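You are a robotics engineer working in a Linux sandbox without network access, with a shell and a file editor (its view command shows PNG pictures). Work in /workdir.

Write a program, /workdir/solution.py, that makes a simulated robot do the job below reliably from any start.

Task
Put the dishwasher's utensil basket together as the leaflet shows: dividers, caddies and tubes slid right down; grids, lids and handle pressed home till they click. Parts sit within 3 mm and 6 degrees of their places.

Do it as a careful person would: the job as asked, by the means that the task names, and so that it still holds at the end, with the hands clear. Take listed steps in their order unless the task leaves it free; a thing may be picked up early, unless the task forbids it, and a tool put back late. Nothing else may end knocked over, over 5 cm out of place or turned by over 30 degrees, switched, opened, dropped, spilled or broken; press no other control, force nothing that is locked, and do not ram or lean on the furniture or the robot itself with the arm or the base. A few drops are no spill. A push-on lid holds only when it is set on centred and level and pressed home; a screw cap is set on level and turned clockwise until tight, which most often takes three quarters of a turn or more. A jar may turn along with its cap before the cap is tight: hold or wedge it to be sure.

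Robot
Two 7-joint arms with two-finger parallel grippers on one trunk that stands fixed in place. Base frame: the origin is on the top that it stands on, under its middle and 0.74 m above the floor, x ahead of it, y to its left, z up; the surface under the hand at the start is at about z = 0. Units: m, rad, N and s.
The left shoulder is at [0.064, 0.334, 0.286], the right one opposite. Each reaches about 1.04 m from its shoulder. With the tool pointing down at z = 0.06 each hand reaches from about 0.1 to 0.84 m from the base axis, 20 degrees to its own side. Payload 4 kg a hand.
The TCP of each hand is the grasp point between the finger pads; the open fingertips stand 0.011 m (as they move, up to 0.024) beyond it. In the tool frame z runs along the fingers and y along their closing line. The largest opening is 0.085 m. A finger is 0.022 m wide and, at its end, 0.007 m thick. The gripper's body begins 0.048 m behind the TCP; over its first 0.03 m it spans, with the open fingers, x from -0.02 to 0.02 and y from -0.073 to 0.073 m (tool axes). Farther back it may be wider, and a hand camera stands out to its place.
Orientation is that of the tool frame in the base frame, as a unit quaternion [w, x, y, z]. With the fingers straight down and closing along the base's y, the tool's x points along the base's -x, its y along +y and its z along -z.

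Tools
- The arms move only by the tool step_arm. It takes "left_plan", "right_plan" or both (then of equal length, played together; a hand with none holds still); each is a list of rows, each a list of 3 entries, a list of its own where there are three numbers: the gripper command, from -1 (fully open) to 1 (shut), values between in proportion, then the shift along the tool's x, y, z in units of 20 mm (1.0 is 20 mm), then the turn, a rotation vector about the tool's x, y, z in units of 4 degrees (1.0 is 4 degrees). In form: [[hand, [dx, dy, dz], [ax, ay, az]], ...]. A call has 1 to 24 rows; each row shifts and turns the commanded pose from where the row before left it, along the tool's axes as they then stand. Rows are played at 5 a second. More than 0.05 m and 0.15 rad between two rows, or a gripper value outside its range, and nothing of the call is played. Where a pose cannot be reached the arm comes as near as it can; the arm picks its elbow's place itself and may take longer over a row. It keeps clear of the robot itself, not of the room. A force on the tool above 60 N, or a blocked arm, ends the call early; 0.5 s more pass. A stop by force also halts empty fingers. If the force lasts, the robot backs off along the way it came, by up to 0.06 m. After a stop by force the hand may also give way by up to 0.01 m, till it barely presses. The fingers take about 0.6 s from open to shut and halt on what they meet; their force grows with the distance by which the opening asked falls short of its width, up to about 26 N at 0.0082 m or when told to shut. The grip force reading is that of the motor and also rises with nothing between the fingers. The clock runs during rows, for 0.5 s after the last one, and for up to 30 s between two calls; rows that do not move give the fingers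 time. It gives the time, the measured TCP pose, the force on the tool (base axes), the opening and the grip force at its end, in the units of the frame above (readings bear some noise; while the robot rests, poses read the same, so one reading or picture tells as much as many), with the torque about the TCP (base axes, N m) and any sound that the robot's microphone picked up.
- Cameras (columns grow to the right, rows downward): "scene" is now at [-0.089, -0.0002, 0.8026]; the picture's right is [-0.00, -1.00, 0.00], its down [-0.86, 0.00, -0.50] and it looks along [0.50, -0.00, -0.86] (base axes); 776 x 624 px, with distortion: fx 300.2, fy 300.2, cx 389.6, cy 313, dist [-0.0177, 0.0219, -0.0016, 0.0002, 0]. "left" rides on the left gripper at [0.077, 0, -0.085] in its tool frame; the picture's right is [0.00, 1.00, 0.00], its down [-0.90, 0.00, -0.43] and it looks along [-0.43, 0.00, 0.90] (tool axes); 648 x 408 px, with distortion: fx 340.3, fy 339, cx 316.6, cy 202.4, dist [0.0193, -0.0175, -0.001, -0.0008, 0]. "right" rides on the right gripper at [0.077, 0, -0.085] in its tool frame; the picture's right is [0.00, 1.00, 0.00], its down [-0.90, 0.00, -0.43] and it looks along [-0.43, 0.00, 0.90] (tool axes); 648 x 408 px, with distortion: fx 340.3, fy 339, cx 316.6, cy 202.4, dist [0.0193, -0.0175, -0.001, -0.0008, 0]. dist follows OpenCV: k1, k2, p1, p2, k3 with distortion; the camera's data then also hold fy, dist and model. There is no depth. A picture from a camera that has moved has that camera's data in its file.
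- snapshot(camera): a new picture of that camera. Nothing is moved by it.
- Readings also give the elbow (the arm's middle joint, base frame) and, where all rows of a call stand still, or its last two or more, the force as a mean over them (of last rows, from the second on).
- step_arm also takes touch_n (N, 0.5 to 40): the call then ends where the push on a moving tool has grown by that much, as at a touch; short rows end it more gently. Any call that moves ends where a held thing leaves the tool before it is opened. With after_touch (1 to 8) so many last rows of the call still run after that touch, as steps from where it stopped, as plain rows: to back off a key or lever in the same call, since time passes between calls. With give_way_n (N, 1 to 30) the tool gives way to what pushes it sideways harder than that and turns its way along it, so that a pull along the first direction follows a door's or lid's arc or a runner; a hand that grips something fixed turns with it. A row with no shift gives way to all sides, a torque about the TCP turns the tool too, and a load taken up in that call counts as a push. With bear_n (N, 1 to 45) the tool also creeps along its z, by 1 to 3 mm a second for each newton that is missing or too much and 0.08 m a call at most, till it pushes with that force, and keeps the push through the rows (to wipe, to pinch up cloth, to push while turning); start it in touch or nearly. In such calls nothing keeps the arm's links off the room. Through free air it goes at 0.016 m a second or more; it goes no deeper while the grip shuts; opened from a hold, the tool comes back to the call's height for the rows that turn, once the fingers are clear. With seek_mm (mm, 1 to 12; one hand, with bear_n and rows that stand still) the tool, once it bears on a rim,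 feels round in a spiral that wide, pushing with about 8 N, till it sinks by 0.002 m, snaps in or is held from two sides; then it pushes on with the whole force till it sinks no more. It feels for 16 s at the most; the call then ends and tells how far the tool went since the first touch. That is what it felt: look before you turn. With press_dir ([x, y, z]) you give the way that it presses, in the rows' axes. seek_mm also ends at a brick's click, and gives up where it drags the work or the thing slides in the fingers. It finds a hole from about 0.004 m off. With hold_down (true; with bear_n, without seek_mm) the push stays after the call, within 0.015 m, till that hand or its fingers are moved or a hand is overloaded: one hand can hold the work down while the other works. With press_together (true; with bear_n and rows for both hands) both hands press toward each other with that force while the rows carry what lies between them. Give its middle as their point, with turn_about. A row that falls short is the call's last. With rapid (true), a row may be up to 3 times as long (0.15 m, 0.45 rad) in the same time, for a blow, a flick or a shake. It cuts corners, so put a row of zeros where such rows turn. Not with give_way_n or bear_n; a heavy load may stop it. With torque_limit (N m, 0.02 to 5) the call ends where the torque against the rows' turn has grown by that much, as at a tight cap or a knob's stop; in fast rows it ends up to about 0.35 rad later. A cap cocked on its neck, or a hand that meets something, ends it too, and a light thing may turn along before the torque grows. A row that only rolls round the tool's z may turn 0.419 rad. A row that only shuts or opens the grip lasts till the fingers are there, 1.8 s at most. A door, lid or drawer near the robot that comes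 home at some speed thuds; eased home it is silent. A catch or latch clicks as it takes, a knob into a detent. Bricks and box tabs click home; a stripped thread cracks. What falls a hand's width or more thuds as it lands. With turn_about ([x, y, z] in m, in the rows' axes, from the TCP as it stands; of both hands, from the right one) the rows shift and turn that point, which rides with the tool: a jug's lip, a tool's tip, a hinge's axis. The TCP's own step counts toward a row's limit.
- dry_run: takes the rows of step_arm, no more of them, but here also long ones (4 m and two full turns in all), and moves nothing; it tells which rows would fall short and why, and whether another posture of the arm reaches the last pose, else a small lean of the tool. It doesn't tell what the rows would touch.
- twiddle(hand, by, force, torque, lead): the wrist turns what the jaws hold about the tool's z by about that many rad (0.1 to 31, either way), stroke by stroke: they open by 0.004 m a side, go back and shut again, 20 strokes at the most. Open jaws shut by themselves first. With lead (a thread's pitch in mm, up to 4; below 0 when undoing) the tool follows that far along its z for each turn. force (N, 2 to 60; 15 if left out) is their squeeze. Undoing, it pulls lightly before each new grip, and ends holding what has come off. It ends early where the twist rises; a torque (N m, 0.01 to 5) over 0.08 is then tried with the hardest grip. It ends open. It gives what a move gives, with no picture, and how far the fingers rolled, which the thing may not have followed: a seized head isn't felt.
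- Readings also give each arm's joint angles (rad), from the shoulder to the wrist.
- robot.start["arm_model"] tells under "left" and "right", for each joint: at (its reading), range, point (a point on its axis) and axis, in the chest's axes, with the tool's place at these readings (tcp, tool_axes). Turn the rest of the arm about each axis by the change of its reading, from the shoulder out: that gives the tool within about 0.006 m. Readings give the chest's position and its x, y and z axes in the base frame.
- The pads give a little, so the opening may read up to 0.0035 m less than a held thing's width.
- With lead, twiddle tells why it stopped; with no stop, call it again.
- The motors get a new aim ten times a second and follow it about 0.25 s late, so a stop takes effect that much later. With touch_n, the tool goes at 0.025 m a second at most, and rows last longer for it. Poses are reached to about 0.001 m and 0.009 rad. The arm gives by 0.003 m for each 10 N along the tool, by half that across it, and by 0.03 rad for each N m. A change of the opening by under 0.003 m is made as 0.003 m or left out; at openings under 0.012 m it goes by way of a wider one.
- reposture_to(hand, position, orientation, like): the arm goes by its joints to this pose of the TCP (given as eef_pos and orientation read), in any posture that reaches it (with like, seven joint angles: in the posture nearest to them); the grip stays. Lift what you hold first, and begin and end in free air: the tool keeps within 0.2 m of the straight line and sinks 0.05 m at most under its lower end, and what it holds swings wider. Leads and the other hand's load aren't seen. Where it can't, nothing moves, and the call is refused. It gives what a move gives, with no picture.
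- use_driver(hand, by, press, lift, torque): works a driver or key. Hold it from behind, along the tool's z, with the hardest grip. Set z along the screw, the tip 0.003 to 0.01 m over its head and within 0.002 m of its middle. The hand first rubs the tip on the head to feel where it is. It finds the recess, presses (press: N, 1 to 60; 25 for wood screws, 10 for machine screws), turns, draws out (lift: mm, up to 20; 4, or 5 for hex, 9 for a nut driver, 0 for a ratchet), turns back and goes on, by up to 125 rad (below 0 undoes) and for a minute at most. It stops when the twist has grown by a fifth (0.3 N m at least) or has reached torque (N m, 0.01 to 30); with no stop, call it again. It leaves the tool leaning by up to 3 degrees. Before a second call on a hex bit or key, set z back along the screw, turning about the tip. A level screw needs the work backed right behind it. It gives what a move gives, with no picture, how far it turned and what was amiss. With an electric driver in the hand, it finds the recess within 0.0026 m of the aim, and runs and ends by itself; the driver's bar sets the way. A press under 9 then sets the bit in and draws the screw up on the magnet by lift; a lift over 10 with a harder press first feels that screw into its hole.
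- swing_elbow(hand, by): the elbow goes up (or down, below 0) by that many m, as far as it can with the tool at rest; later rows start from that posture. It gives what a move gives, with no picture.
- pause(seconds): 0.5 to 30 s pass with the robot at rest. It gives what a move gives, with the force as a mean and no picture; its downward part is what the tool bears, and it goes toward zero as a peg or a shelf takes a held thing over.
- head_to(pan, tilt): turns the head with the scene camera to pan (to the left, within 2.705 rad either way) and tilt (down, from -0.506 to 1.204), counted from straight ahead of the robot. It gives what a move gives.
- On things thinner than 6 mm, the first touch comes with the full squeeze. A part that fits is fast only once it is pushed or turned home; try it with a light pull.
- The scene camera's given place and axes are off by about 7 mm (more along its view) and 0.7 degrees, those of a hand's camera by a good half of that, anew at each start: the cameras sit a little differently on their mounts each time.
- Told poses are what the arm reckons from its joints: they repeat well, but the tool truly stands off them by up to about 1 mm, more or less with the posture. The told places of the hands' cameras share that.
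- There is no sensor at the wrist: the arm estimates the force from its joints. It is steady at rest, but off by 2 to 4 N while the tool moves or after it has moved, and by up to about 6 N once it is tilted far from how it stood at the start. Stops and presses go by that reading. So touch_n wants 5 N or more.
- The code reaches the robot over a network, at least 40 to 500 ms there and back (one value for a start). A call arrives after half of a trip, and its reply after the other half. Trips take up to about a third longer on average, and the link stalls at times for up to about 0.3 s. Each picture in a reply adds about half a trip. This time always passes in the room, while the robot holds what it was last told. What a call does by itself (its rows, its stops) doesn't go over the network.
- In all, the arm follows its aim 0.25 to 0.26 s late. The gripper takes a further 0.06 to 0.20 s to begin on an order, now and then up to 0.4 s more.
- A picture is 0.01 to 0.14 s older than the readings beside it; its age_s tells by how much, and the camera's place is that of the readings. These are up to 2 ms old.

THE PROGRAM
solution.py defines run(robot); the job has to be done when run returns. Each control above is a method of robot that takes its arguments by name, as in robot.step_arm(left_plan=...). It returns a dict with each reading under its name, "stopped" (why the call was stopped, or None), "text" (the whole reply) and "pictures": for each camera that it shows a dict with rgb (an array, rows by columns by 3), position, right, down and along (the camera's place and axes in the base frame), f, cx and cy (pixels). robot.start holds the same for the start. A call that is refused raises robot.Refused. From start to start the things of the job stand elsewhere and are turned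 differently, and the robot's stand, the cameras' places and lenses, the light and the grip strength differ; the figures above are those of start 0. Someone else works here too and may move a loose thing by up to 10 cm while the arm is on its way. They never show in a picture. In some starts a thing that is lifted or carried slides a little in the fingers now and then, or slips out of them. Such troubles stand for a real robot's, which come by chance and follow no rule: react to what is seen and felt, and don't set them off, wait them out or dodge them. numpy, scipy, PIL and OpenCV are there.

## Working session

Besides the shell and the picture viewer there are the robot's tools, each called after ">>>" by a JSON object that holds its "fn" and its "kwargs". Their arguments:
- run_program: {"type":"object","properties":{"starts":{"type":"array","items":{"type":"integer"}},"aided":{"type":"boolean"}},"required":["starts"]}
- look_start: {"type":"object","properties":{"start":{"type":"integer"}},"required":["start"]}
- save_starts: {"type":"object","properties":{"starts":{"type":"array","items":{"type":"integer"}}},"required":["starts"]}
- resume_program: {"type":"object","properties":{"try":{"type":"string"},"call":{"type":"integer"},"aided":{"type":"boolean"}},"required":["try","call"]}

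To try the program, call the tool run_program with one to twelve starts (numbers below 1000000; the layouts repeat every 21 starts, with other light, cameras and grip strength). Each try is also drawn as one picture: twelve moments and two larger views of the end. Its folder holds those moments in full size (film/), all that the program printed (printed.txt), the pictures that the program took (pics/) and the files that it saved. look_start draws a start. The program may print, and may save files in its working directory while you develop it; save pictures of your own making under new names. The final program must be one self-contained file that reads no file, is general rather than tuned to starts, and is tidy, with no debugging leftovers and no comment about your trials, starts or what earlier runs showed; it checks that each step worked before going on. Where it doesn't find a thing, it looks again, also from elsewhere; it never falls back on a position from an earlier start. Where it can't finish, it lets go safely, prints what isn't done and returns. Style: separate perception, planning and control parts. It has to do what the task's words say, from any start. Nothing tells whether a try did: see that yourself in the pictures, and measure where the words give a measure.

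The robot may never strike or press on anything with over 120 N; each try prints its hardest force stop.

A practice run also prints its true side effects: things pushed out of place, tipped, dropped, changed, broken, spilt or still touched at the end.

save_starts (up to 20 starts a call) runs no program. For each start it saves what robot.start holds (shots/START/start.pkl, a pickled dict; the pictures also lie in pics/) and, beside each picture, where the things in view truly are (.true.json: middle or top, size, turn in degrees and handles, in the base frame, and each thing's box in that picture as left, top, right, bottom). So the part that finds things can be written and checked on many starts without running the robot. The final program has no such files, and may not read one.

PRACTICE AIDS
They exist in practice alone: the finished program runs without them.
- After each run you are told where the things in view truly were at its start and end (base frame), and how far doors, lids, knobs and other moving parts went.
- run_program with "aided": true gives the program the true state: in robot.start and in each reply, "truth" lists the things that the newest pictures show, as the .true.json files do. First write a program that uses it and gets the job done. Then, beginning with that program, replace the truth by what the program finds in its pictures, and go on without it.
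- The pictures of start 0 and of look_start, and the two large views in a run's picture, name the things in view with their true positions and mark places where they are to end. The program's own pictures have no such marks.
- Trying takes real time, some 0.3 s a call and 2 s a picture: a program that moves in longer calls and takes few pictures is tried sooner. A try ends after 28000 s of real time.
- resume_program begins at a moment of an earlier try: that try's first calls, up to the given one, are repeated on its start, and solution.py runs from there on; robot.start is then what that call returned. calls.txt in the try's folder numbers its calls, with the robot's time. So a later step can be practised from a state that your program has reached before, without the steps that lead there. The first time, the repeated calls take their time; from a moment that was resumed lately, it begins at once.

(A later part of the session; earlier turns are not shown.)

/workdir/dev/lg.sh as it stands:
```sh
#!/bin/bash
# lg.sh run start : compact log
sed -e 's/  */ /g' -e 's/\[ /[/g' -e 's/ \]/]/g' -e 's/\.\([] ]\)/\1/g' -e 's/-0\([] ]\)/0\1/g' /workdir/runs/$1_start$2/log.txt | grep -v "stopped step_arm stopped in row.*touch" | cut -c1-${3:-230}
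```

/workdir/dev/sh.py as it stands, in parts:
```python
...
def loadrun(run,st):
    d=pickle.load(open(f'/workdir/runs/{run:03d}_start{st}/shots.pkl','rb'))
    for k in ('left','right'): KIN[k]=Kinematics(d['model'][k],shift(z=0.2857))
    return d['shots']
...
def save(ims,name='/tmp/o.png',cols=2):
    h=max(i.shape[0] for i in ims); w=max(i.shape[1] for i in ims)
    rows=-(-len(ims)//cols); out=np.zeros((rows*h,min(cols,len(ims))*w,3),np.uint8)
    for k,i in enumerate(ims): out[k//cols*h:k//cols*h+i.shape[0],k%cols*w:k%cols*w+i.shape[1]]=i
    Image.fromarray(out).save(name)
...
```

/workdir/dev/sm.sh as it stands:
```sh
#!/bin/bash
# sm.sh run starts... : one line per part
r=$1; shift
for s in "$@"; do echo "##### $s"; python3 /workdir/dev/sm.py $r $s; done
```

```bash
cd /workdir; dev/sm.sh 14 3 4 6 8 | cut -c1-330
```

```text
##### 3
 <slide basket left [ 0. -10. 0. 0. 0. 0.]@p16> <slid 0.78 [-1.3 -0.7 0. -0. -0. 0.2]@p18>
c64 p18 divider l: HELD@p21[3,0,0,0,0,0].. ok
c104 p27 divider l:... ok
c143 p36 spoon grid r: <TROUBLE the left arm finds no way to its goal@p37>
c165 p38 spoon grid l:... click ok
c207 p47 spoon grid r L12:... <short right step_arm [0.1 0.1 3.9 0.1 0.1 0.1] [ 0.88 0.8 0.03 1.24 -0.23 0.98 -2.1 ]@p54> click ok
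c250 p56 fork grid r: <TROUBLE the left arm finds no way to its goal@p57>
c274 p58 fork grid l:... click ok
c317 p67 fork grid l:... click ok
c358 p76 caddy l: HELD@p79[-1,-1,3,0,-1,0]... ok
c403 p87 caddy l STOPOVER L22: <TROUBLE the right arm finds no way to its goal@p87>
c405 p87 caddy l STOPOVER L22: <TROUBLE the right arm finds no way to its goal@p87>
c405 p87 caddy l STOPOVER L22: <TROUBLE the right arm finds no way to its goal@p87>
c405 p87 caddy l STOPOVER L22: <TROUBLE the right arm finds no way to its goal@p87>
c405 p87 caddy l STOPOVER L22: <TROUBLE the right arm finds no way to its goal@p87>
c405 p87 caddy l STOPOVER L22: <TROUBLE the right arm finds no way to its goal@p87>
c405 p87 caddy l STOPOVER L22: <TROUBLE the right arm finds no way to its goal@p87>
c405 p87 caddy l STOPOVER L22: <TROUBLE the right arm finds no way to its goal@p87>
c405 p87 caddy l STOPOVER L22: <TROUBLE the right arm finds no way to its goal@p87> <GIVEN UP a caddy could not be put in@p87>
c405 p87 caddy lid r: <TROUBLE the left arm finds no way to its goal@p88>
c430 p89 caddy lid l:... click ok
c474 p98 tube r:... seat[0.52,-0.8,0.3,-0.6,0.3,1.0,-0.3]
c511 p107 tube r:... ok
c548 p116 handle l:... click seat[0.55,-1.8,0.1,-1.2,0.0,1.2,-0.1] <cpu 128@p125>
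##### 4

c52 p16 divider l: HELD@p19[-3,0,0,0,0,0].. ok
c90 p25 divider l:... ok
c130 p34 spoon grid r: <TROUBLE the left arm finds no way to its goal@p35>
c152 p36 spoon grid l:..... click ok
c204 p49 spoon grid r L12:... click ok
c249 p58 fork grid l:.... click seat[0.66,2.1,-0.4,1.5,0.1,0.2,-0.2]
c298 p69 fork grid l L22: <TROUBLE the right arm finds no way to its goal@p70>
c324 p71 fork grid l:... click ok
c365 p80 caddy l:... ok <TROUBLE the caddy is out of reach@p89> <GIVEN UP a caddy could not be put in@p89>
c408 p89 caddy lid r: <TROUBLE the left arm finds no way to its goal@p90>
c433 p91 caddy lid l:..... click ok
c487 p104 tube r:... ok
c524 p113 tube r:... seat[0.51,-0.7,-0.4,-0.6,0.1,1.2,-0.5]
c561 p122 handle l: see0.48[-1,-1,1,0,0,0,2,0,-1,0] <TROUBLE the handle isn't where it was@p123>
c577 p126 handle l: see0.53[0,-1,0,0,0,0,2,-1,-1,0] <TROUBLE the handle isn't where it was@p127>
c591 p130 handle l: see0.51[0,0,1,0,0,0,2,0,-1,0] <TROUBLE the handle isn't where it was@p131>
c605 p134 handle l: see0.47[0,0,1,0,0,0,2,0,-1,0] <TROUBLE the handle isn't where it was@p135>
c619 p138 handle l: see0.48[-1,0,1,0,0,0,2,0,-1,0] <TROUBLE the handle isn't where it was@p139>
c633 p142 handle l: see0.5[0,1,1,0,0,0,2,0,-1,0] <TROUBLE the handle isn't where it was@p143>
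c647 p146 handle l: see0.51[0,1,1,0,0,0,2,0,-1,0] <TROUBLE the handle isn't where it was@p147>
c661 p150 handle l: see0.5[0,0,1,0,0,0,2,0,-1,0] <TROUBLE the handle isn't where it was@p151>
c675 p154 handle l: see0.53[-1,-1,1,0,0,0,2,0,-1,0] <TROUBLE the handle isn't where it was@p155>
c689 p158 handle l: see0.49[0,0,1,0,0,0,2,0,-1,0] <TROUBLE the handle isn't where it was@p159> <GIVEN UP a handle could not be put in@p159> <cpu 158@p159>
##### 6

c52 p16 divider l:.... ok
c95 p27 divider l:.... ok
c137 p38 spoon grid r:... click ok
c182 p47 spoon grid r L12: <TROUBLE the left arm finds no way to its goal@p47>
c184 p47 spoon grid r L12: <TROUBLE the left arm finds no way to its goal@p47>
c184 p47 spoon grid r L12: <TROUBLE the left arm finds no way to its goal@p47>
c184 p47 spoon grid r L12: <TROUBLE the left arm finds no way to its goal@p47>
c184 p47 spoon grid r L12: <TROUBLE the left arm finds no way to its goal@p47>
c184 p47 spoon grid r L12: <TROUBLE the left arm finds no way to its goal@p47>
c184 p47 spoon grid r L12: <TROUBLE the left arm finds no way to its goal@p47>
c184 p47 spoon grid r L12: <TROUBLE the left arm finds no way to its goal@p47>
c184 p47 spoon grid r L12: <TROUBLE the left arm finds no way to its goal@p47> <GIVEN UP a spoon grid could not be put in@p47>
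c184 p47 fork grid r: <TROUBLE the left arm finds no way to its goal@p47>
c184 p47 fork grid r: <TROUBLE the left arm finds no way to its goal@p47>
c184 p47 fork grid r: <TROUBLE the left arm finds no way to its goal@p47>
c184 p47 fork grid r: <TROUBLE the left arm finds no way to its goal@p47>
c184 p47 fork grid r: <TROUBLE the left arm finds no way to its goal@p47>
c184 p47 fork grid r: <TROUBLE the left arm finds no way to its goal@p47>
c184 p47 fork grid r: <TROUBLE the left arm finds no way to its goal@p47>
c184 p47 fork grid r: <TROUBLE the left arm finds no way to its goal@p47>
c184 p47 fork grid r: <TROUBLE the left arm finds no way to its goal@p47>
c184 p47 fork grid r: <TROUBLE the left arm finds no way to its goal@p47> <GIVEN UP a fork grid could not be put in@p47>
c184 p47 caddy l:... ok
c226 p56 caddy l STOPOVER L22: <TROUBLE the right arm finds no way to its goal@p56>
c228 p56 caddy l STOPOVER L22: <TROUBLE the right arm finds no way to its goal@p56>
c228 p56 caddy l STOPOVER L22: <TROUBLE the right arm finds no way to its goal@p56>
c228 p56 caddy l STOPOVER L22: <TROUBLE the right arm finds no way to its goal@p56>
c228 p56 caddy l STOPOVER L22: <TROUBLE the right arm finds no way to its goal@p56>
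c228 p56 caddy l STOPOVER L22: <TROUBLE the right arm finds no way to its goal@p56>
c228 p56 caddy l STOPOVER L22: <TROUBLE the right arm finds no way to its goal@p56>
c228 p56 caddy l STOPOVER L22: <TROUBLE the right arm finds no way to its goal@p56>
c228 p56 caddy l STOPOVER L22: <TROUBLE the right arm finds no way to its goal@p56> <GIVEN UP a caddy could not be put in@p56>
c228 p56 caddy lid r: <TROUBLE the left arm finds no way to its goal@p57>
c253 p58 caddy lid l:... click ok
c298 p67 tube r:... seat[0.4,-1.5,0.4,-1.9,0.2,0.1,-0.8]
c335 p76 tube r:.... seat[0.52,-0.9,-0.5,-0.3,0.3,1.3,-0.7]
c377 p87 handle l: HELD@p91[3,0,-1,0,1,2]... STUCK@p97... <short left step_arm [-1.8 -0.9 -2.4 0.2 0.1 -0. ] [ 0.45 0.49 -0.03 1.71 0.01 0.94 -0.52]@p103> click ok <cpu 111@p105>
##### 8

c52 p16 divider l: HELD@p19[-3,0,1,0,0,0].. ok
c90 p25 divider l:... ok
c129 p34 spoon grid r: <TROUBLE the left arm finds no way to its goal@p35>
c151 p36 spoon grid l:... click ok
c193 p45 spoon grid r L12:... <short right step_arm [-0.2 0. 3.9 0.2 -0.1 -0. ] [ 0.86 0.83 0.02 1.19 -0.18 0.96 -2.36]@p52> click ok
c237 p54 fork grid r: <TROUBLE the left arm finds no way to its goal@p55>
c261 p56 fork grid l:... click ok
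c303 p65 fork grid l:... click ok
c344 p74 caddy l:... ok
c386 p83 caddy l STOPOVER L12: <TROUBLE the right arm finds no way to its goal@p83>
c388 p83 caddy l STOPOVER L12: <TROUBLE the right arm finds no way to its goal@p83>
c388 p83 caddy l STOPOVER L12: <TROUBLE the right arm finds no way to its goal@p83>
c388 p83 caddy l STOPOVER L12: <TROUBLE the right arm finds no way to its goal@p83>
c388 p83 caddy l STOPOVER L12: <TROUBLE the right arm finds no way to its goal@p83>
c388 p83 caddy l STOPOVER L12: <TROUBLE the right arm finds no way to its goal@p83>
c388 p83 caddy l STOPOVER L12: <TROUBLE the right arm finds no way to its goal@p83>
c388 p83 caddy l STOPOVER L12: <TROUBLE the right arm finds no way to its goal@p83>
c388 p83 caddy l STOPOVER L12: <TROUBLE the right arm finds no way to its goal@p83> <GIVEN UP a caddy could not be put in@p83>
c388 p83 caddy lid r: HELD@p86[-3,0,0,0,0,0].. click ok
c433 p92 tube r: <TROUBLE the left arm finds no way to its goal@p92>
c435 p92 tube r: <TROUBLE the left arm finds no way to its goal@p92>
c435 p92 tube r: <TROUBLE the left arm finds no way to its goal@p92>
c435 p92 tube r: <TROUBLE the left arm finds no way to its goal@p92>
c435 p92 tube r: <TROUBLE the left arm finds no way to its goal@p92>
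c435 p92 tube r: <TROUBLE the left arm finds no way to its goal@p92>
c435 p92 tube r: <TROUBLE the left arm finds no way to its goal@p92>
c435 p92 tube r: <TROUBLE the left arm finds no way to its goal@p92>
c435 p92 tube r: <TROUBLE the left arm finds no way to its goal@p92>
c435 p92 tube r: <TROUBLE the left arm finds no way to its goal@p92> <GIVEN UP a tube could not be put in@p92>
c435 p92 handle l:..... STUCK@p103.... click seat[0.62,-1.7,0.2,-2.0,0.0,1.1,0.3] <cpu 127@p113>
```

```bash
cd /workdir; dev/sm.sh 14 5 7 | cut -c1-420 | awk '{k=$0; sub(/^c[0-9]+ p[0-9]+/,"",k); gsub(/@p[0-9]+/,"",k); if(k!=l) print; l=k}' | head -60
```

```text
##### 5
 <slide basket left [ 0. -40. 0. 0. 0. 0.]@p16> <slid 0.73 [ 1.8 0.3 0. -0. 0. -0.3]@p18>
c64 p18 divider l:... ok
c104 p27 divider l:...... ok
c158 p42 spoon grid r: <TROUBLE the left arm finds no way to its goal@p43>
c182 p44 spoon grid l:.... click ok
c229 p55 spoon grid l: <TROUBLE the right arm finds no way to its goal@p56>
c391 p71 spoon grid l: <TROUBLE the right arm finds no way to its goal@p73> <GIVEN UP a spoon grid could not be put in@p73>
c416 p74 fork grid l: HELD@p77[-2,0,1,0,-3,0].. click ok
c460 p83 fork grid l L12: <TROUBLE the right arm finds no way to its goal@p83>
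c461 p83 fork grid l L12: <TROUBLE the right arm finds no way to its goal@p83> <GIVEN UP a fork grid could not be put in@p83>
c461 p83 caddy r L12: <TROUBLE the left arm finds no way to its goal@p84>
c487 p85 caddy l:... ok
c526 p94 caddy l STOPOVER L12: <TROUBLE the right arm finds no way to its goal@p94>
c528 p94 caddy l STOPOVER L12: <TROUBLE the right arm finds no way to its goal@p94> <GIVEN UP a caddy could not be put in@p94>
c528 p94 caddy lid r: <TROUBLE the left arm finds no way to its goal@p95>
c553 p96 caddy lid l:... <short left step_arm [ 0. 0.1 3.9 -0.1 -0.2 -0. ] [ 0.72 0.76 -0.01 1.42 0.01 0.96 0.65]@p103> click ok
c598 p105 tube r:... seat[0.43,-0.8,-0.1,0.5,-0.2,0.8,-0.3]
c635 p114 tube r:.... seat[0.39,-2.1,0.9,-1.0,0.7,-1.3,0.0]
c677 p125 handle l: HELD@p128[-4,-1,-1,1,0,0].... STUCK@p136... STUCK@p142... STUCK@p148... STUCK@p154... STUCK@p160 <TROUBLE the handle doesn't go in@p160> <Traceback (most recent call last):@p160>
  File "solution.py", line 2061, in run
  STATE['job'] = Job(robot); STATE['job'].run()
  ~~~~~~~~~~~~~~~~^^
  File "solution.py", line 1933, in run
  self.do_step(step)
  ~~~~~~~~~~~~^^^^^^
  File "solution.py", line 2050, in do_step
  _do_step(self, step)
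  ~~~~~~~~^^^^^^^^^^^^
  File "solution.py", line 1945, in do_step
  self.empty_hands()
  ~~~~~~~~~~~~~~~~^^
  File "solution.py", line 1993, in empty_hands
  spot = next(self.planner.free_spots(arm.load.shape, []))
  StopIteration
   <cpu 151@p160>
##### 7

c52 p16 divider l: <stopped reposture_to stopped (left hand): the held thing left the tool; the commanded pose is now the measured@p17> <TROUBLE the divider slipped out of the left hand@p17>
c74 p20 divider l: HELD@p23[-1,0,3,0,1,0].. down61.0 down60.5 down59.9 seat[0.61,1.4,-0.3,2.4,-0.7,-0.6,0.3] seat[0.62,1.3,-0.2,2.2,-0.5,-0.7,0.1] seat[0.61,0.5,-0.4,14.0,-1.6,-0.7,-0.6] <TROUBLE the divider doesn't sit right@p33> <slide basket left [-90. 10. 0. 0. -0. -8.]@p33> <slid 0.58 [0.5 0. 0. 0. 0. 0.2]@p35>
c150 p35 divider l: see0.2[0,-1,0,0,0,0,93,-40,31,-82] <TROUBLE the divider isn't where it was@p36> <TROUBLE no divider is to be seen@p55> <TROUBLE no divider is to be seen@p71> <TROUBLE no divider is to be seen@p87> <TROUBLE no divider is to be seen@p103> <TROUBLE no divider is to be seen@p119> <TROUBLE no divider is to be seen@p135> <TROUBLE no divider is to be seen@p151> <GIVEN UP a divider could not be put in@p15
c528 p151 spoon grid r: <TROUBLE the left arm finds no way to its goal@p152>
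c549 p153 spoon grid l: <host 0.41 [-15.1 14.7 0. 0. -0. -1.5]@p156> <TROUBLE the basket isn't where it was@p156> <follow basket 0.6633910759559669 [-8.6 51.3 -0.1 0. 0. -0.8]@p160>
c587 p160 spoon grid l: <host 0.43 [14.6 0.2 0.1 -0. 0. 0.3]@p163> <TROUBLE the basket isn't where it was@p163> <follow basket 0.6719077739213978 [22. 44. -0.1 0. 0. 0.3]@p167> <slide basket left [ 0. -50. 0. 0. 0. 0.]@p167> <slid 0.58 [ 0.4 -0.6 0.1 -0. -0. 0.2]@p169>
c636 p169 spoon grid r: <TROUBLE the left arm finds no way to its goal@p170> <heard thud@p170> <stopped reposture_to stopped (right hand): the held thing left the tool; the commanded pose is now the measure@p170> <TROUBLE the spoon grid slipped out of the right hand@p170>
c663 p173 spoon grid l: <host 0.23 [-0.2 0.1 0. 0. -0. 0.2]@p176> <TROUBLE the basket isn't where it was@p176> <follow basket 0.6751083305169013 [ 49.7 -12. -0. 0. 0. 20.6]@p180> <slide basket left [-85. 0. 0. -0. 0. -16.]@p180> <slid 0.57 [ 0.6 -0. 0.1 -0. -0. 0.3]@p182>
c716 p182 spoon grid l: <TROUBLE the left hand was held up on its way@p182>
c732 p182 spoon grid l: <TROUBLE the left hand was held up on its way@p182> <GIVEN UP a spoon grid could not be put in@p182>
c737 p182 fork grid r: <TROUBLE the left arm finds no way to its goal@p183>
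c761 p184 fork grid l: <host 0.36 [-14. -8.5 -0. 0. -0. -9.3]@p187> <TROUBLE the basket isn't where it was@p187> <follow basket 0.6439981193671876 [-57.1 0.5 -0. -0. -0. 1.8]@p191> <slide basket left [15. 0. 0. 0. 0. 0.]@p191> <slid 0.59 [ 1.1 0.2 0.1 0. 0. -0.1]@p193>
c812 p193 fork grid l: HOST@p196[8,-4,0,0,0,0] q0.49,0.62 q0.47,0.62 q0.5,0.62 click ok
c858 p204 fork grid l: <TROUBLE the left hand was held up on its way@p205>
c878 p206 fork grid l: <host 0.17 [-16.2 12.5 -0.1 -0. -0. 12.5]@p209> <TROUBLE the basket isn't where it was@p209> <follow basket 0.652140448753999 [-66.7 151.8 -0. -0. 0. 2.2]@p213> <slide basket right [-90. -60. 0. 0. 0. 16.]@p213> <short right step_arm [ 8.7 -1.1 1.2 0.3 -0.6 -2. ] [ 1.26 0.8 -0.09 1.33 0.09 1. 0.43]@p214> <short right step_arm [10.5 -0.6 1.9 0.3 -0.9 -3.5] [ 1.27 0.8 -0.08 1.33 0.09 1. 0.41]@p21
```

```bash
cd /workdir/dev
./lg.sh 014 5 120 | grep -A60 "== handle" | grep "miss\|entry\|work" | head -22; python3 - <<'EOF'
from sh import *
ims=[]
for r,st,k in ((14,5,135),(14,5,136),(14,4,123),(14,7,18),(14,7,20),(13,0,22)):
    s=loadrun(r,st)[k]; im=np.ascontiguousarray(cv2.imdecode(s['rgb'],1)[::-1,::-1]); cv2.putText(im,f"{st} p{k} {s['cam']}",(5,20),0,0.6,(255,0,0),2); ims.append(im)
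    print([(t['name'],np.round(t['centre'],4).tolist(),t['yaw'],t['tilt']) for t in s['truth'] if ('handle' if k>100 else 'divider') in t['name'] and 'tray' not in t['name']])
save(ims)
EOF
```

```text
1697.4 c694 p128 work [0.74 0.69] held [-4.3 -1.4 -1.3 0.7 -0.3 0.1] host [-1.1 -0.2 0.2 0 0 0.1]
1704.7 c699 p130 work [0.75 0.7] held [0.5 -0.3 0.2 0.1 -0.3 0] host [0.5 -0.2 0 0 0 -0.1]
1704.7 c699 p130 miss [-2 1.9 -0.6 -0.5 0.5 -0.2]
1710.5 c704 p132 work [0.75 0.7] held [-0.3 -0.2 0.1 0.1 -0.1 0] host [-0.2 -0.1 0.1 0 0 0]
1710.5 c704 p132 miss [-0.3 0.4 0.3 -0.5 0.6 -0.2]
1716.3 c709 p134 work [0.76 0.7] held [0.1 0.6 0 -0.2 0.1 0.2] host [0.1 0.2 -0.1 0 0 0]
1716.3 c709 p134 miss [1.1 0.6 0.1 0.2 -0.5 -0.1]
1722.3 c714 p136 work [0.75 0.68] held [0.1 -0.4 0.3 0.1 0 0] host [0.1 -0.3 0 0 0 0]
1722.3 c714 p136 miss [-0.4 -0.3 -0.3 0.2 -0.4 -0.1]
1726.8 c715 p136 entry stopped in row 10 (left hand): [0.2 -3.8 99.9 -3.7 -0.5 0]
1731.3 c720 p138 work [0.76 0.68] held [0.1 0 -0.4 0 0 -0.1] host [-0.1 0.1 0 0 0 0]
1737.5 c725 p140 work [0.77 0.69] held [0 0.2 0.2 -0.1 0 -0.1] host [0 0.2 0.1 0 0 0]
1737.5 c725 p140 miss [-0.9 2 -0.9 0.2 0.1 0.1]
1743.4 c730 p142 work [0.77 0.68] held [-0.4 -0.2 -0.1 0.1 0 0.1] host [-0.1 -0.3 0 0 0 0]
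1743.4 c730 p142 miss [-0.2 -0.4 -0.2 0.2 0.1 0]
1747.7 c731 p142 entry stopped in row 10 (left hand): [0.7 -3 100.2 -3.6 0 0.1]
1752.5 c736 p144 work [0.76 0.69] held [0.3 0 -0.2 0 0.1 0] host [0 0.1 0 0 0 0]
1758.6 c741 p146 work [0.78 0.7] held [0.1 0.2 0 0 0 -0.1] host [0.1 0.1 0.1 0 0 0]
1758.6 c741 p146 miss [-1.3 -0.7 -1.3 -0.5 0.2 0.1]
1764.4 c746 p148 work [0.77 0.69] held [-0.3 0 0 0 0.1 0.1] host [-0.3 0 0 0 0 0]
1764.4 c746 p148 miss [-0.2 0.2 -0.3 -0.4 0.2 -0.1]
1768.6 c747 p148 entry stopped in row 9 (left hand): [0.7 -2.6 100.8 -4.3 0 0]
[('basket handle', [0.445, 0.096, 0.187], -79.0, 4)]
[('basket handle', [0.445, 0.096, 0.187], -79.0, 4)]
[('basket handle', [0.413, 0.362, 0.082], -86.0, 1)]
[('basket divider', [0.407, 0.522, 0.052], -95.0, 0), ('basket divider', [0.448, 0.08, 0.035], 179.0, 129)]
[('basket divider', [0.407, 0.522, 0.052], -95.0, 0), ('basket divider', [0.448, 0.08, 0.035], 179.0, 129)]
[('basket divider', [0.421, 0.027, 0.024], 163.0, 90), ('basket divider', [0.401, 0.327, 0.052], -99.0, 0)]
```

View /tmp/o.png

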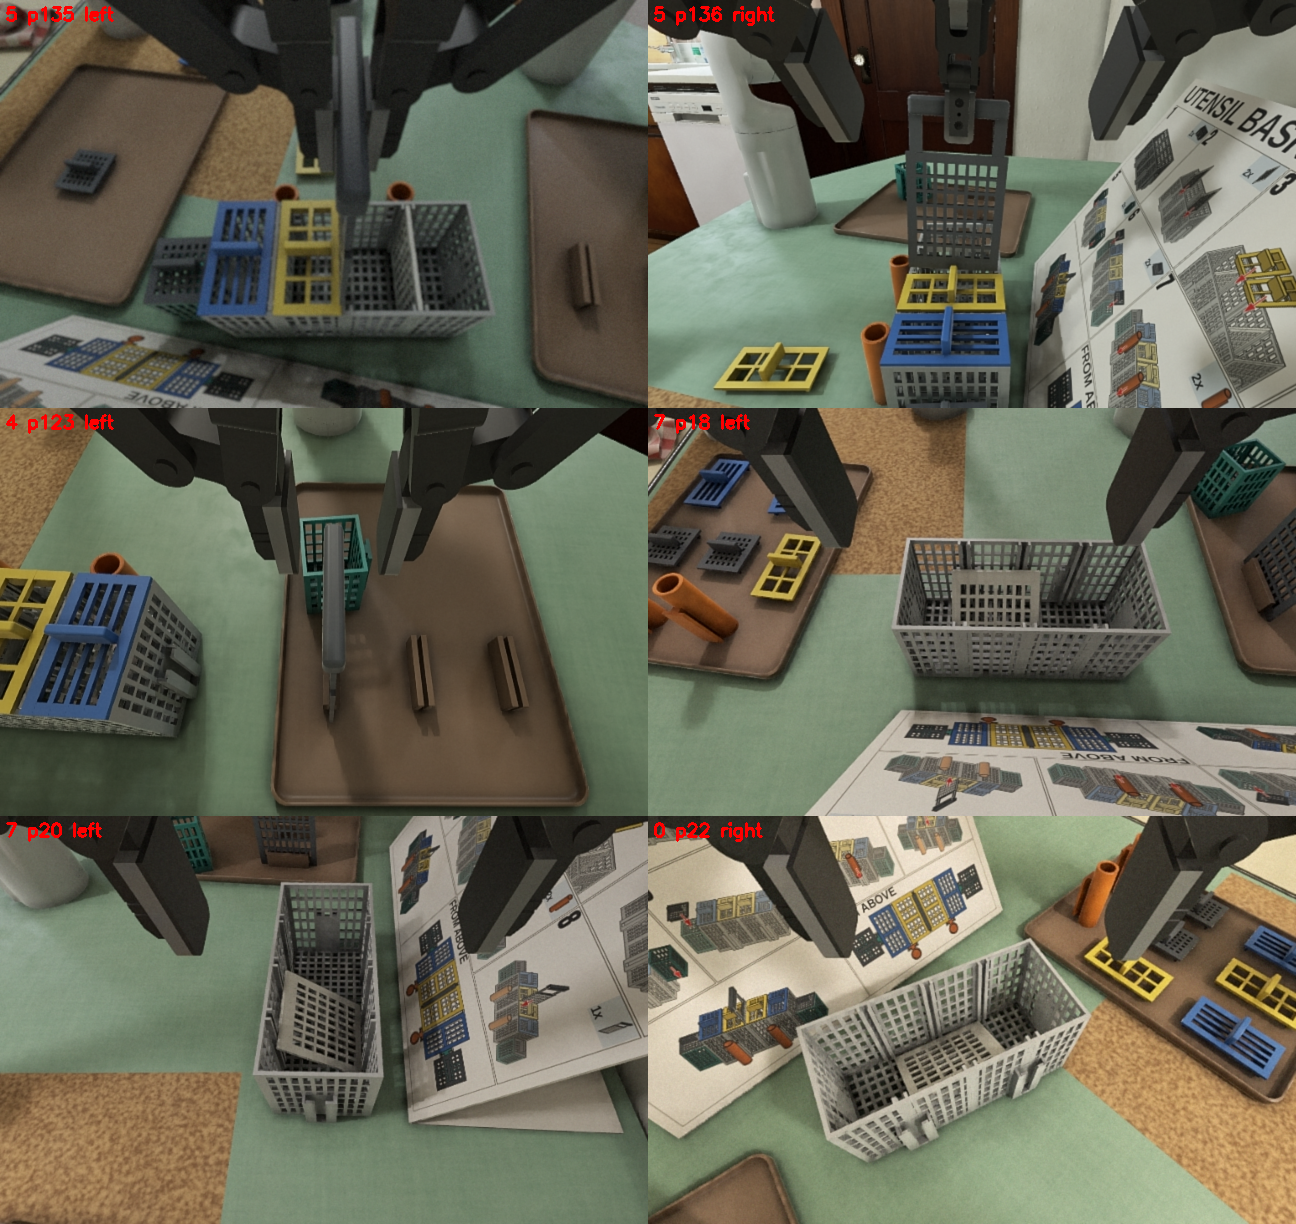

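```bash
cd /workdir/dev; wc -l src/*; cat build.py; ls
```

```text
  120 src/a_geometry.py
  238 src/b_shapes.py
  324 src/c_vision.py
  261 src/d_finding.py
   74 src/e_kinematics.py
  357 src/f_planning.py
  183 src/g_arm.py
  457 src/h_job.py
 2014 total
"""build.py [extra files]: concatenates src/*.py into solution.py; with extras the #LOG lines are kept"""
import sys,glob,re
files=sorted(glob.glob('/workdir/dev/src/*.py'))+sys.argv[1:]
drop=('#DEV',) if sys.argv[1:] else ('#DEV','#LOG')
parts=[''.join(l for l in open(f) if not l.rstrip().endswith(drop)).strip('\n') for f in files]
open('/workdir/solution.py','w').write('\n\n\n'.join(parts)+'\n')
print(sum(p.count('\n') for p in parts),'lines')
build.py
cal0.pkl
cal0.py
cal1.pkl
cal1.py
cal2.pkl
cal2.py
col1.pkl
col1.py
col2.py
col3.py
col4.py
crop.py
data.py
dims.py
dv.py
ed.py
exp
f1.py
f2.py
f3.py
lg.sh
lib0.py
meas.py
mock.py
mont.py
ov0.py
sh.py
sm.py
sm.sh
src
src_v1
t1.py
t2.py
t3.py
t4.py
t5.py
t6.py
t7.py
t8.py
t9.py
```

```bash
cd /workdir/dev; cat src/a_geometry.py src/b_shapes.py
```

```text
from copy import copy
from dataclasses import dataclass
from functools import cached_property, lru_cache
from itertools import islice, product

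import cv2
import numpy as np
from scipy.spatial.transform import Rotation

MM = 0.001
DEG = np.pi / 180
UP = np.array([0.0, 0.0, 1.0])


# ======================================================================
# Geometry
# ======================================================================

def rotation(vector):
    return cv2.Rodrigues(np.asarray(vector, float))[0]


def rotation_vector(matrix):
    return Rotation.from_matrix(matrix[:3, :3]).as_rotvec()


def frame(position=(0, 0, 0), axes=None):
    pose = np.eye(4)
    pose[:3, 3] = position
    if axes is not None:
        pose[:3, :3] = axes
    return pose


def shift(x=0.0, y=0.0, z=0.0):
    return frame((x, y, z))


def turn(x=0.0, y=0.0, z=0.0):
    return frame(axes=rotation((x, y, z)))


def inverse(pose):
    return np.linalg.inv(pose)


def apply(pose, points):
    return np.asarray(points) @ pose[:3, :3].T + pose[:3, 3]


def nudge(pose, twist):
    """The pose shifted and turned about its own origin, along the outer axes."""
    return frame(pose[:3, 3] + twist[:3], rotation(twist[3:]) @ pose[:3, :3])


def twist_between(start, end):
    return np.r_[end[:3, 3] - start[:3, 3], rotation_vector(end[:3, :3] @ start[:3, :3].T)]


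def gap_between(start, end):
    twist = twist_between(start, end)
    return np.linalg.norm(twist[:3]), np.linalg.norm(twist[3:])


def heading(pose):
    return np.arctan2(pose[1, 0], pose[0, 0])


def levelled(pose, height=0.0):
    return shift(*pose[:2, 3], height) @ turn(z=heading(pose))


def wrap(angle):
    return (angle + np.pi) % (2 * np.pi) - np.pi


def unit(vectors):
    vectors = np.asarray(vectors, float)
    return vectors / np.maximum(np.linalg.norm(vectors, axis=-1, keepdims=True), 1e-12)


def squared_up(matrix):
    left, _, right = np.linalg.svd(matrix)
    return left @ right


def ray_spans(origin, rays, boxes):
    """Where each ray enters and leaves each box, in multiples of the ray."""
    rays = np.where(np.abs(rays) < 1e-9, 1e-9, rays).astype(np.float32)
    corners = (boxes - origin).astype(np.float32)
    enter, leave = None, None
    for axis in range(3):
        low = corners[None, :, 0, axis] / rays[:, axis, None]
        high = corners[None, :, 1, axis] / rays[:, axis, None]
        near, far = np.minimum(low, high), np.maximum(low, high)
        enter = near if enter is None else np.maximum(enter, near)
        leave = far if leave is None else np.minimum(leave, far)
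    return enter, leave


def box_distance(points, boxes):
    """Signed distance of each point from the nearest of the boxes."""
    middle, half = boxes.mean(1), (boxes[:, 1] - boxes[:, 0]) / 2
    excess = np.abs(points[:, None] - middle) - half
    outside = np.linalg.norm(np.maximum(excess, 0), axis=2)
    return (outside + np.minimum(excess.max(2), 0)).min(1)


def separation(pose, boxes, other_pose, other_boxes):
    """Least gap between two sets of boxes; below zero where they overlap."""
    own, other = pose[:3, :3], other_pose[:3, :3]
    axes = np.vstack([own.T, other.T, np.cross(own.T[:, None], other.T[None]).reshape(9, 3)])
    axes = unit(axes[np.linalg.norm(axes, axis=1) > 1e-3])
    middles = [apply(p, b.mean(1)) @ axes.T for p, b in ((pose, boxes), (other_pose, other_boxes))]
    radii = [(b[:, 1] - b[:, 0]) / 2 @ np.abs(axes @ r).T for r, b in ((own, boxes), (other, other_boxes))]
    return (np.abs(middles[0][:, None] - middles[1]) - radii[0][:, None] - radii[1]).max(2).min()


def blend(start, end, share):
    return nudge(start, share * twist_between(start, end))
from a_geometry import *  #DEV


# ======================================================================
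# Shapes of the things (mm; each stands on z = 0 of its own frame)
# ======================================================================

def block(x, y, z):
    """A box from three (low, high) spans; a single number spans both ways."""
    spans = [sorted(span) if np.ndim(span) else (-span, span) for span in (x, y, z)]
    return np.array(spans, float).T * MM


def holes(count, pitch, width, middle=0.0):
    centres = middle + (np.arange(count) - (count - 1) / 2) * pitch
    return [((centre - width / 2) * MM, (centre + width / 2) * MM) for centre in centres]


def perforated(plate, **holes_by_axis):
    """The bars that are left of a plate with rows and columns of holes."""
    bars = []
    for name, openings in holes_by_axis.items():
        axis = "xyz".index(name)
        stops = [plate[0, axis], *np.ravel(openings), plate[1, axis]]
        for low, high in zip(stops[::2], stops[1::2]):
            bars.append(plate.copy())
            bars[-1][:, axis] = low, high
    return bars


def box_edges(boxes, spacing):
    """Points on the convex edges of a union of boxes: places, directions, face normals."""
    boxes = np.round(boxes, 6)
    cuts = [np.unique(boxes[:, :, axis]) for axis in range(3)]
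    filled = np.zeros([len(cut) + 1 for cut in cuts], bool)
    for box in boxes:
        filled[tuple(slice(*np.searchsorted(cuts[a], box[:, a]) + 1) for a in range(3))] = True
    points, directions, normals = [], [], []
    axes = np.eye(3)
    for along, first, second in ((0, 1, 2), (1, 2, 0), (2, 0, 1)):
        cells = filled.transpose(first, second, along)
        around = {(1, 1): cells[:-1, :-1], (1, -1): cells[:-1, 1:],
                  (-1, 1): cells[1:, :-1], (-1, -1): cells[1:, 1:]}
        alone = sum(cell.astype(int) for cell in around.values()) == 1
        for (out_first, out_second), cell in around.items():
            change = np.diff((cell & alone).astype(int), axis=2)
            for (i, j, start), (_, _, end) in zip(np.argwhere(change > 0), np.argwhere(change < 0)):
                low, high = cuts[along][start], cuts[along][end]
                if high - low < 2.5 * MM:
                    continue
                count = max(1, int((high - low) / spacing))
                for place in low + (np.arange(count) + 0.5) * (high - low) / count:
                    points.append(axes[along] * place + axes[first] * cuts[first][i]
                                  + axes[second] * cuts[second][j])
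                    directions.append(axes[along])
                    normals.append((axes[first] * out_first, axes[second] * out_second))
    return np.array(points), np.array(directions), np.array(normals)


def box_faces(boxes, spacing):
    """Points on the outer faces of a union of boxes, with their normals."""
    points, normals = [], []
    for box in boxes:
        counts = np.maximum(1, np.round((box[1] - box[0]) / spacing)).astype(int)
        ticks = [box[0, a] + (np.arange(n) + 0.5) * (box[1, a] - box[0, a]) / n
                 for a, n in enumerate(counts)]
        for axis in range(3):
            for side in (0, 1):
                grid = np.meshgrid(*(box[side, a] if a == axis else ticks[a] for a in range(3)))
                points.append(np.stack(grid, -1).reshape(-1, 3))
                normals.append(np.tile(np.eye(3)[axis] * (2 * side - 1), (len(points[-1]), 1)))
    points, normals = np.concatenate(points), np.concatenate(normals)
    outer = box_distance(points + 0.2 * MM * normals, boxes) > 0
    return points[outer], normals[outer]


class Shape:
    """A rigid thing: `hull` has its plates without their holes, `bars` with them."""

    def __init__(self, name, colour, plain, plates=(), spacing=4 * MM):
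        self.name, self.colours, self.perforated = name, (colour,), bool(plates)
        self.hull = np.array([*plain, *(plate for plate, _ in plates)])
        self.bars = np.array([*plain, *(bar for plate, pattern in plates
                                        for bar in perforated(plate, **pattern))])
        self.points, self.directions, self.normals = box_edges(self.bars, spacing)
        outward = 0.3 * MM * self.normals
        self.main = np.all([box_distance(self.points + outward[:, k] - outward[:, 1 - k], self.hull) > 0
                            for k in (0, 1)], axis=0)
        self.smooth = np.zeros(len(self.points), bool)
        self.face_points, self.face_normals = box_faces(self.bars, 1.5 * spacing)
        self.measure()

    def measure(self):
        self.bounds = np.array([self.hull[:, 0].min(0), self.hull[:, 1].max(0)])
        self.middle = self.bounds.mean(0)
        self.radius = np.linalg.norm(self.bounds[1] - self.middle)
        self.outline = self.points[self.main]

    def joined(self, other, pose):
        """This shape with another one fixed to it, at a pose that is turned by right angles only."""
        whole, axes = copy(self), pose[:3, :3].T
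        whole.colours = tuple(dict.fromkeys(self.colours + other.colours))
        added = dict(hull=np.sort(apply(pose, other.hull), axis=1), bars=np.sort(apply(pose, other.bars), axis=1),
                     points=apply(pose, other.points), directions=other.directions @ axes,
                     normals=other.normals @ axes, main=other.main, smooth=other.smooth,
                     face_points=apply(pose, other.face_points), face_normals=other.face_normals @ axes)
        for name, values in added.items():
            setattr(whole, name, np.concatenate([getattr(self, name), values]))
        whole.measure()
        return whole

    def add_pipe(self, outer, inner, height, facets=48):
        """Adds an upright pipe about the z axis."""
        step = 2 * np.pi / facets
        ring = lambda angle: np.array([np.cos(angle), np.sin(angle), 0.0])
        edges, faces = [], []
        for k in range(facets):
            out, along = ring(k * step), ring(k * step + np.pi / 2)
            sides = ring((k - 0.5) * step), ring((k + 0.5) * step)
            edges += [(out * outer + UP * z, UP, sides, True) for z in np.arange(4 * MM, height, 4 * MM)]
            if k % 2 == 0:
                edges += [(out * outer + UP * height, along, (out, UP), False),
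                          (out * inner + UP * height, along, (-out, UP), False),
                          (out * outer, along, (out, -UP), False)]
            if k % 4 == 0:
                faces += [(out * outer + UP * z, out) for z in np.arange(4 * MM, height, 6 * MM)]
                faces += [(out * (outer + inner) / 2 + UP * height, UP)]
        for name, added in zip(("points", "directions", "normals", "smooth"), zip(*edges)):
            setattr(self, name, np.concatenate([getattr(self, name), added]))
        for name, added in zip(("face_points", "face_normals"), zip(*faces)):
            setattr(self, name, np.concatenate([getattr(self, name), added]))
        self.main = np.r_[self.main, np.ones(len(edges), bool)]
        core = [block(*(0.985 * outer / MM * ring(angle)[:2]), (0, height / MM))
                for angle in np.radians([15, 30, 45, 60, 75])]
        self.hull, self.bars = np.concatenate([self.hull, core]), np.concatenate([self.bars, core])
        self.measure()
        return self


def basket_shape():
    rows, columns = holes(6, 14.86, 12.2, 52), holes(22, 8.95, 5.6)
    plates = [(block(102, 45, (0, 4)), dict(x=columns, y=holes(9, 9.23, 5.6)))]
    plain = []
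    for side in (-1, 1):
        plates.append((block(102, (42 * side, 45 * side), (0, 100)), dict(x=columns, z=rows)))
        plates.append((block((99 * side, 102 * side), 45, (0, 100)), dict(y=holes(9, 8.57, 5.6), z=rows)))
        for slot in (-52, 0, 52):
            plain.append(block((slot - 5.4, slot + 5.4), (42 * side, 45 * side), (0, 100)))
            plain += [block((slot + 1.8 * k, slot + 5.4 * k), (38 * side, 42 * side), (0, 100)) for k in (-1, 1)]
        front = 52 * side
        plain.append(block((99 * side, 102 * side), 13.8, (0, 60)))
        plain.append(block((front - 13.8, front + 13.8), (-45, -42), (0, 60)))
        for k in (-1, 1):
            plain.append(block((102 * side, 109.3 * side), (11 * k, 13.8 * k), (0, 60)))
            plain.append(block((106.5 * side, 109.3 * side), (4.3 * k, 13.8 * k), (0, 60)))
            plain.append(block((front + 11 * k, front + 13.8 * k), (-52.3, -45), (0, 60)))
            plain.append(block((front + 4.3 * k, front + 13.8 * k), (-52.3, -49.5), (0, 60)))
    return Shape("basket", "grey", plain, plates, spacing=6 * MM)


def divider_shape():
    plate = block(1.5, 41.5, (0, 96)), dict(y=holes(8, 8.67, 5.4), z=holes(6, 12.85, 9.9, 51))
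    return Shape("divider", "white", [], [plate])


def handle_shape():
    plate = block(1.5, 41.5, (0, 112.3)), dict(y=holes(8, 8.77, 5.9), z=holes(7, 13.4, 10.8, 59))
    posts = [block(1.5, (28.3 * side, 38 * side), (112.3, 140.2)) for side in (-1, 1)]
    return Shape("handle", "dark", [*posts, block(4.6, 38, (140.2, 156))], [plate])


def caddy_shape():
    rows, columns = holes(4, 14.77, 12, 37), holes(5, 8.57, 5.4)
    plates = [(block(25, 28, (0, 4)), dict(x=columns, y=holes(5, 9.76, 6.3)))]
    for side in (-1, 1):
        plates.append((block(25, (25 * side, 28 * side), (0, 70)), dict(x=columns, z=rows)))
        plates.append((block((22 * side, 25 * side), 28, (0, 70)), dict(y=columns, z=rows)))
    rail = [block((-29.2, -25), 4, (6, 59.5)), block((-32.3, -29.2), 10, (6, 59.5))]
    return Shape("caddy", "teal", rail, plates)


def tube_shape():
    rail = [block((-16.2, -11), 4, (6, 59.5)), block((-19.3, -16.2), 10, (6, 59.5))]
    return Shape("tube", "orange", rail).add_pipe(12 * MM, 9 * MM, 80 * MM)


def cover_shape(name, colour, half_x, half_y, pattern):
    """A grid or lid: a plate with a fin on top and two skirts below."""
    skirts = [block(half_x - 3.7, ((half_y - 6.5) * side, (half_y - 3.5) * side), (0, 8)) for side in (-1, 1)]
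    plate = block(half_x, half_y, (8, 11)), pattern
    return Shape(name, colour, [*skirts, block(16.5, 3, (11, 25.8))], [plate], spacing=3 * MM)


def tray_shape():
    rims = [block((117 * side, 120 * side), 150, (3, 12)) for side in (-1, 1)]
    rims += [block(110, (157 * side, 160 * side), (3, 12)) for side in (-1, 1)]
    return Shape("tray", "brown", [block(117, 157, (0, 4)), *rims], spacing=10 * MM)


TRAY = tray_shape()
LEAFLET = Shape("leaflet", "grey", [block((0, 1), 210, (0, 297))], spacing=10 * MM)
LEAFLET_LEAN = turn(y=30 * DEG)
BASKET = basket_shape()
DIVIDER = divider_shape()
HANDLE = handle_shape()
CADDY = caddy_shape()
TUBE = tube_shape()
SPOON_GRID = cover_shape("spoon grid", "yellow", 23.5, 45, dict(x=holes(2, 17.9, 14.8), y=holes(4, 20, 17.3)))
FORK_GRID = cover_shape("fork grid", "blue", 23.5, 45, dict(x=holes(4, 9, 5.65), y=holes(1, 0, 75.8)))
LID = cover_shape("caddy lid", "dark", 25, 28, dict(x=holes(6, 6.5, 3.15), y=holes(6, 7.5, 4.45)))


def fingertip(opening):
    """How far the fingertips stand beyond the TCP."""
    return np.sqrt(57.5 ** 2 - (opening / 2 / MM - 5.7) ** 2) * MM - 33 * MM


def finger_boxes(opening):
    """Pads, finger backs, knuckles and links in the tool frame."""
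    gap, tip = opening / 2 / MM, fingertip(opening) / MM
    boxes = []
    for side in (-1, 1):
        span = lambda inner, outer: (side * inner, side * outer)
        boxes += [block(11.3, span(gap, gap + 7.5), (tip - 38, tip)),
                  block(8, span(gap, gap + 13.5), (tip - 44, tip - 4)),
                  block(14, span(gap + 3, gap + 19), (tip - 54, tip - 39)),
                  block(14, span(gap + 3, gap + 27), (tip - 56, tip - 46)),
                  block(20, span(max(gap - 8, 3), min(gap + 38, 73)), (tip - 72, tip - 52))]
    return np.array(boxes)


def hand_boxes(opening):
    """The fingers, the gripper's body, its camera and the wrist in the tool frame."""
    gap = opening / 2 / MM
    body = [block(19, 62 + 0.2 * gap, (-94, -66)), block(19, 54 + 0.45 * gap, (-66, -46)), block(37, 39, (-245, -97)),
            block((-54, -28), 17, (-119, -80)), block((35, 97), 15, (-126, -80)),
            block((35, 80), 48, (-167, -136)), block(48, 48, (-355, -240))]
    return np.concatenate([finger_boxes(opening), body])
```

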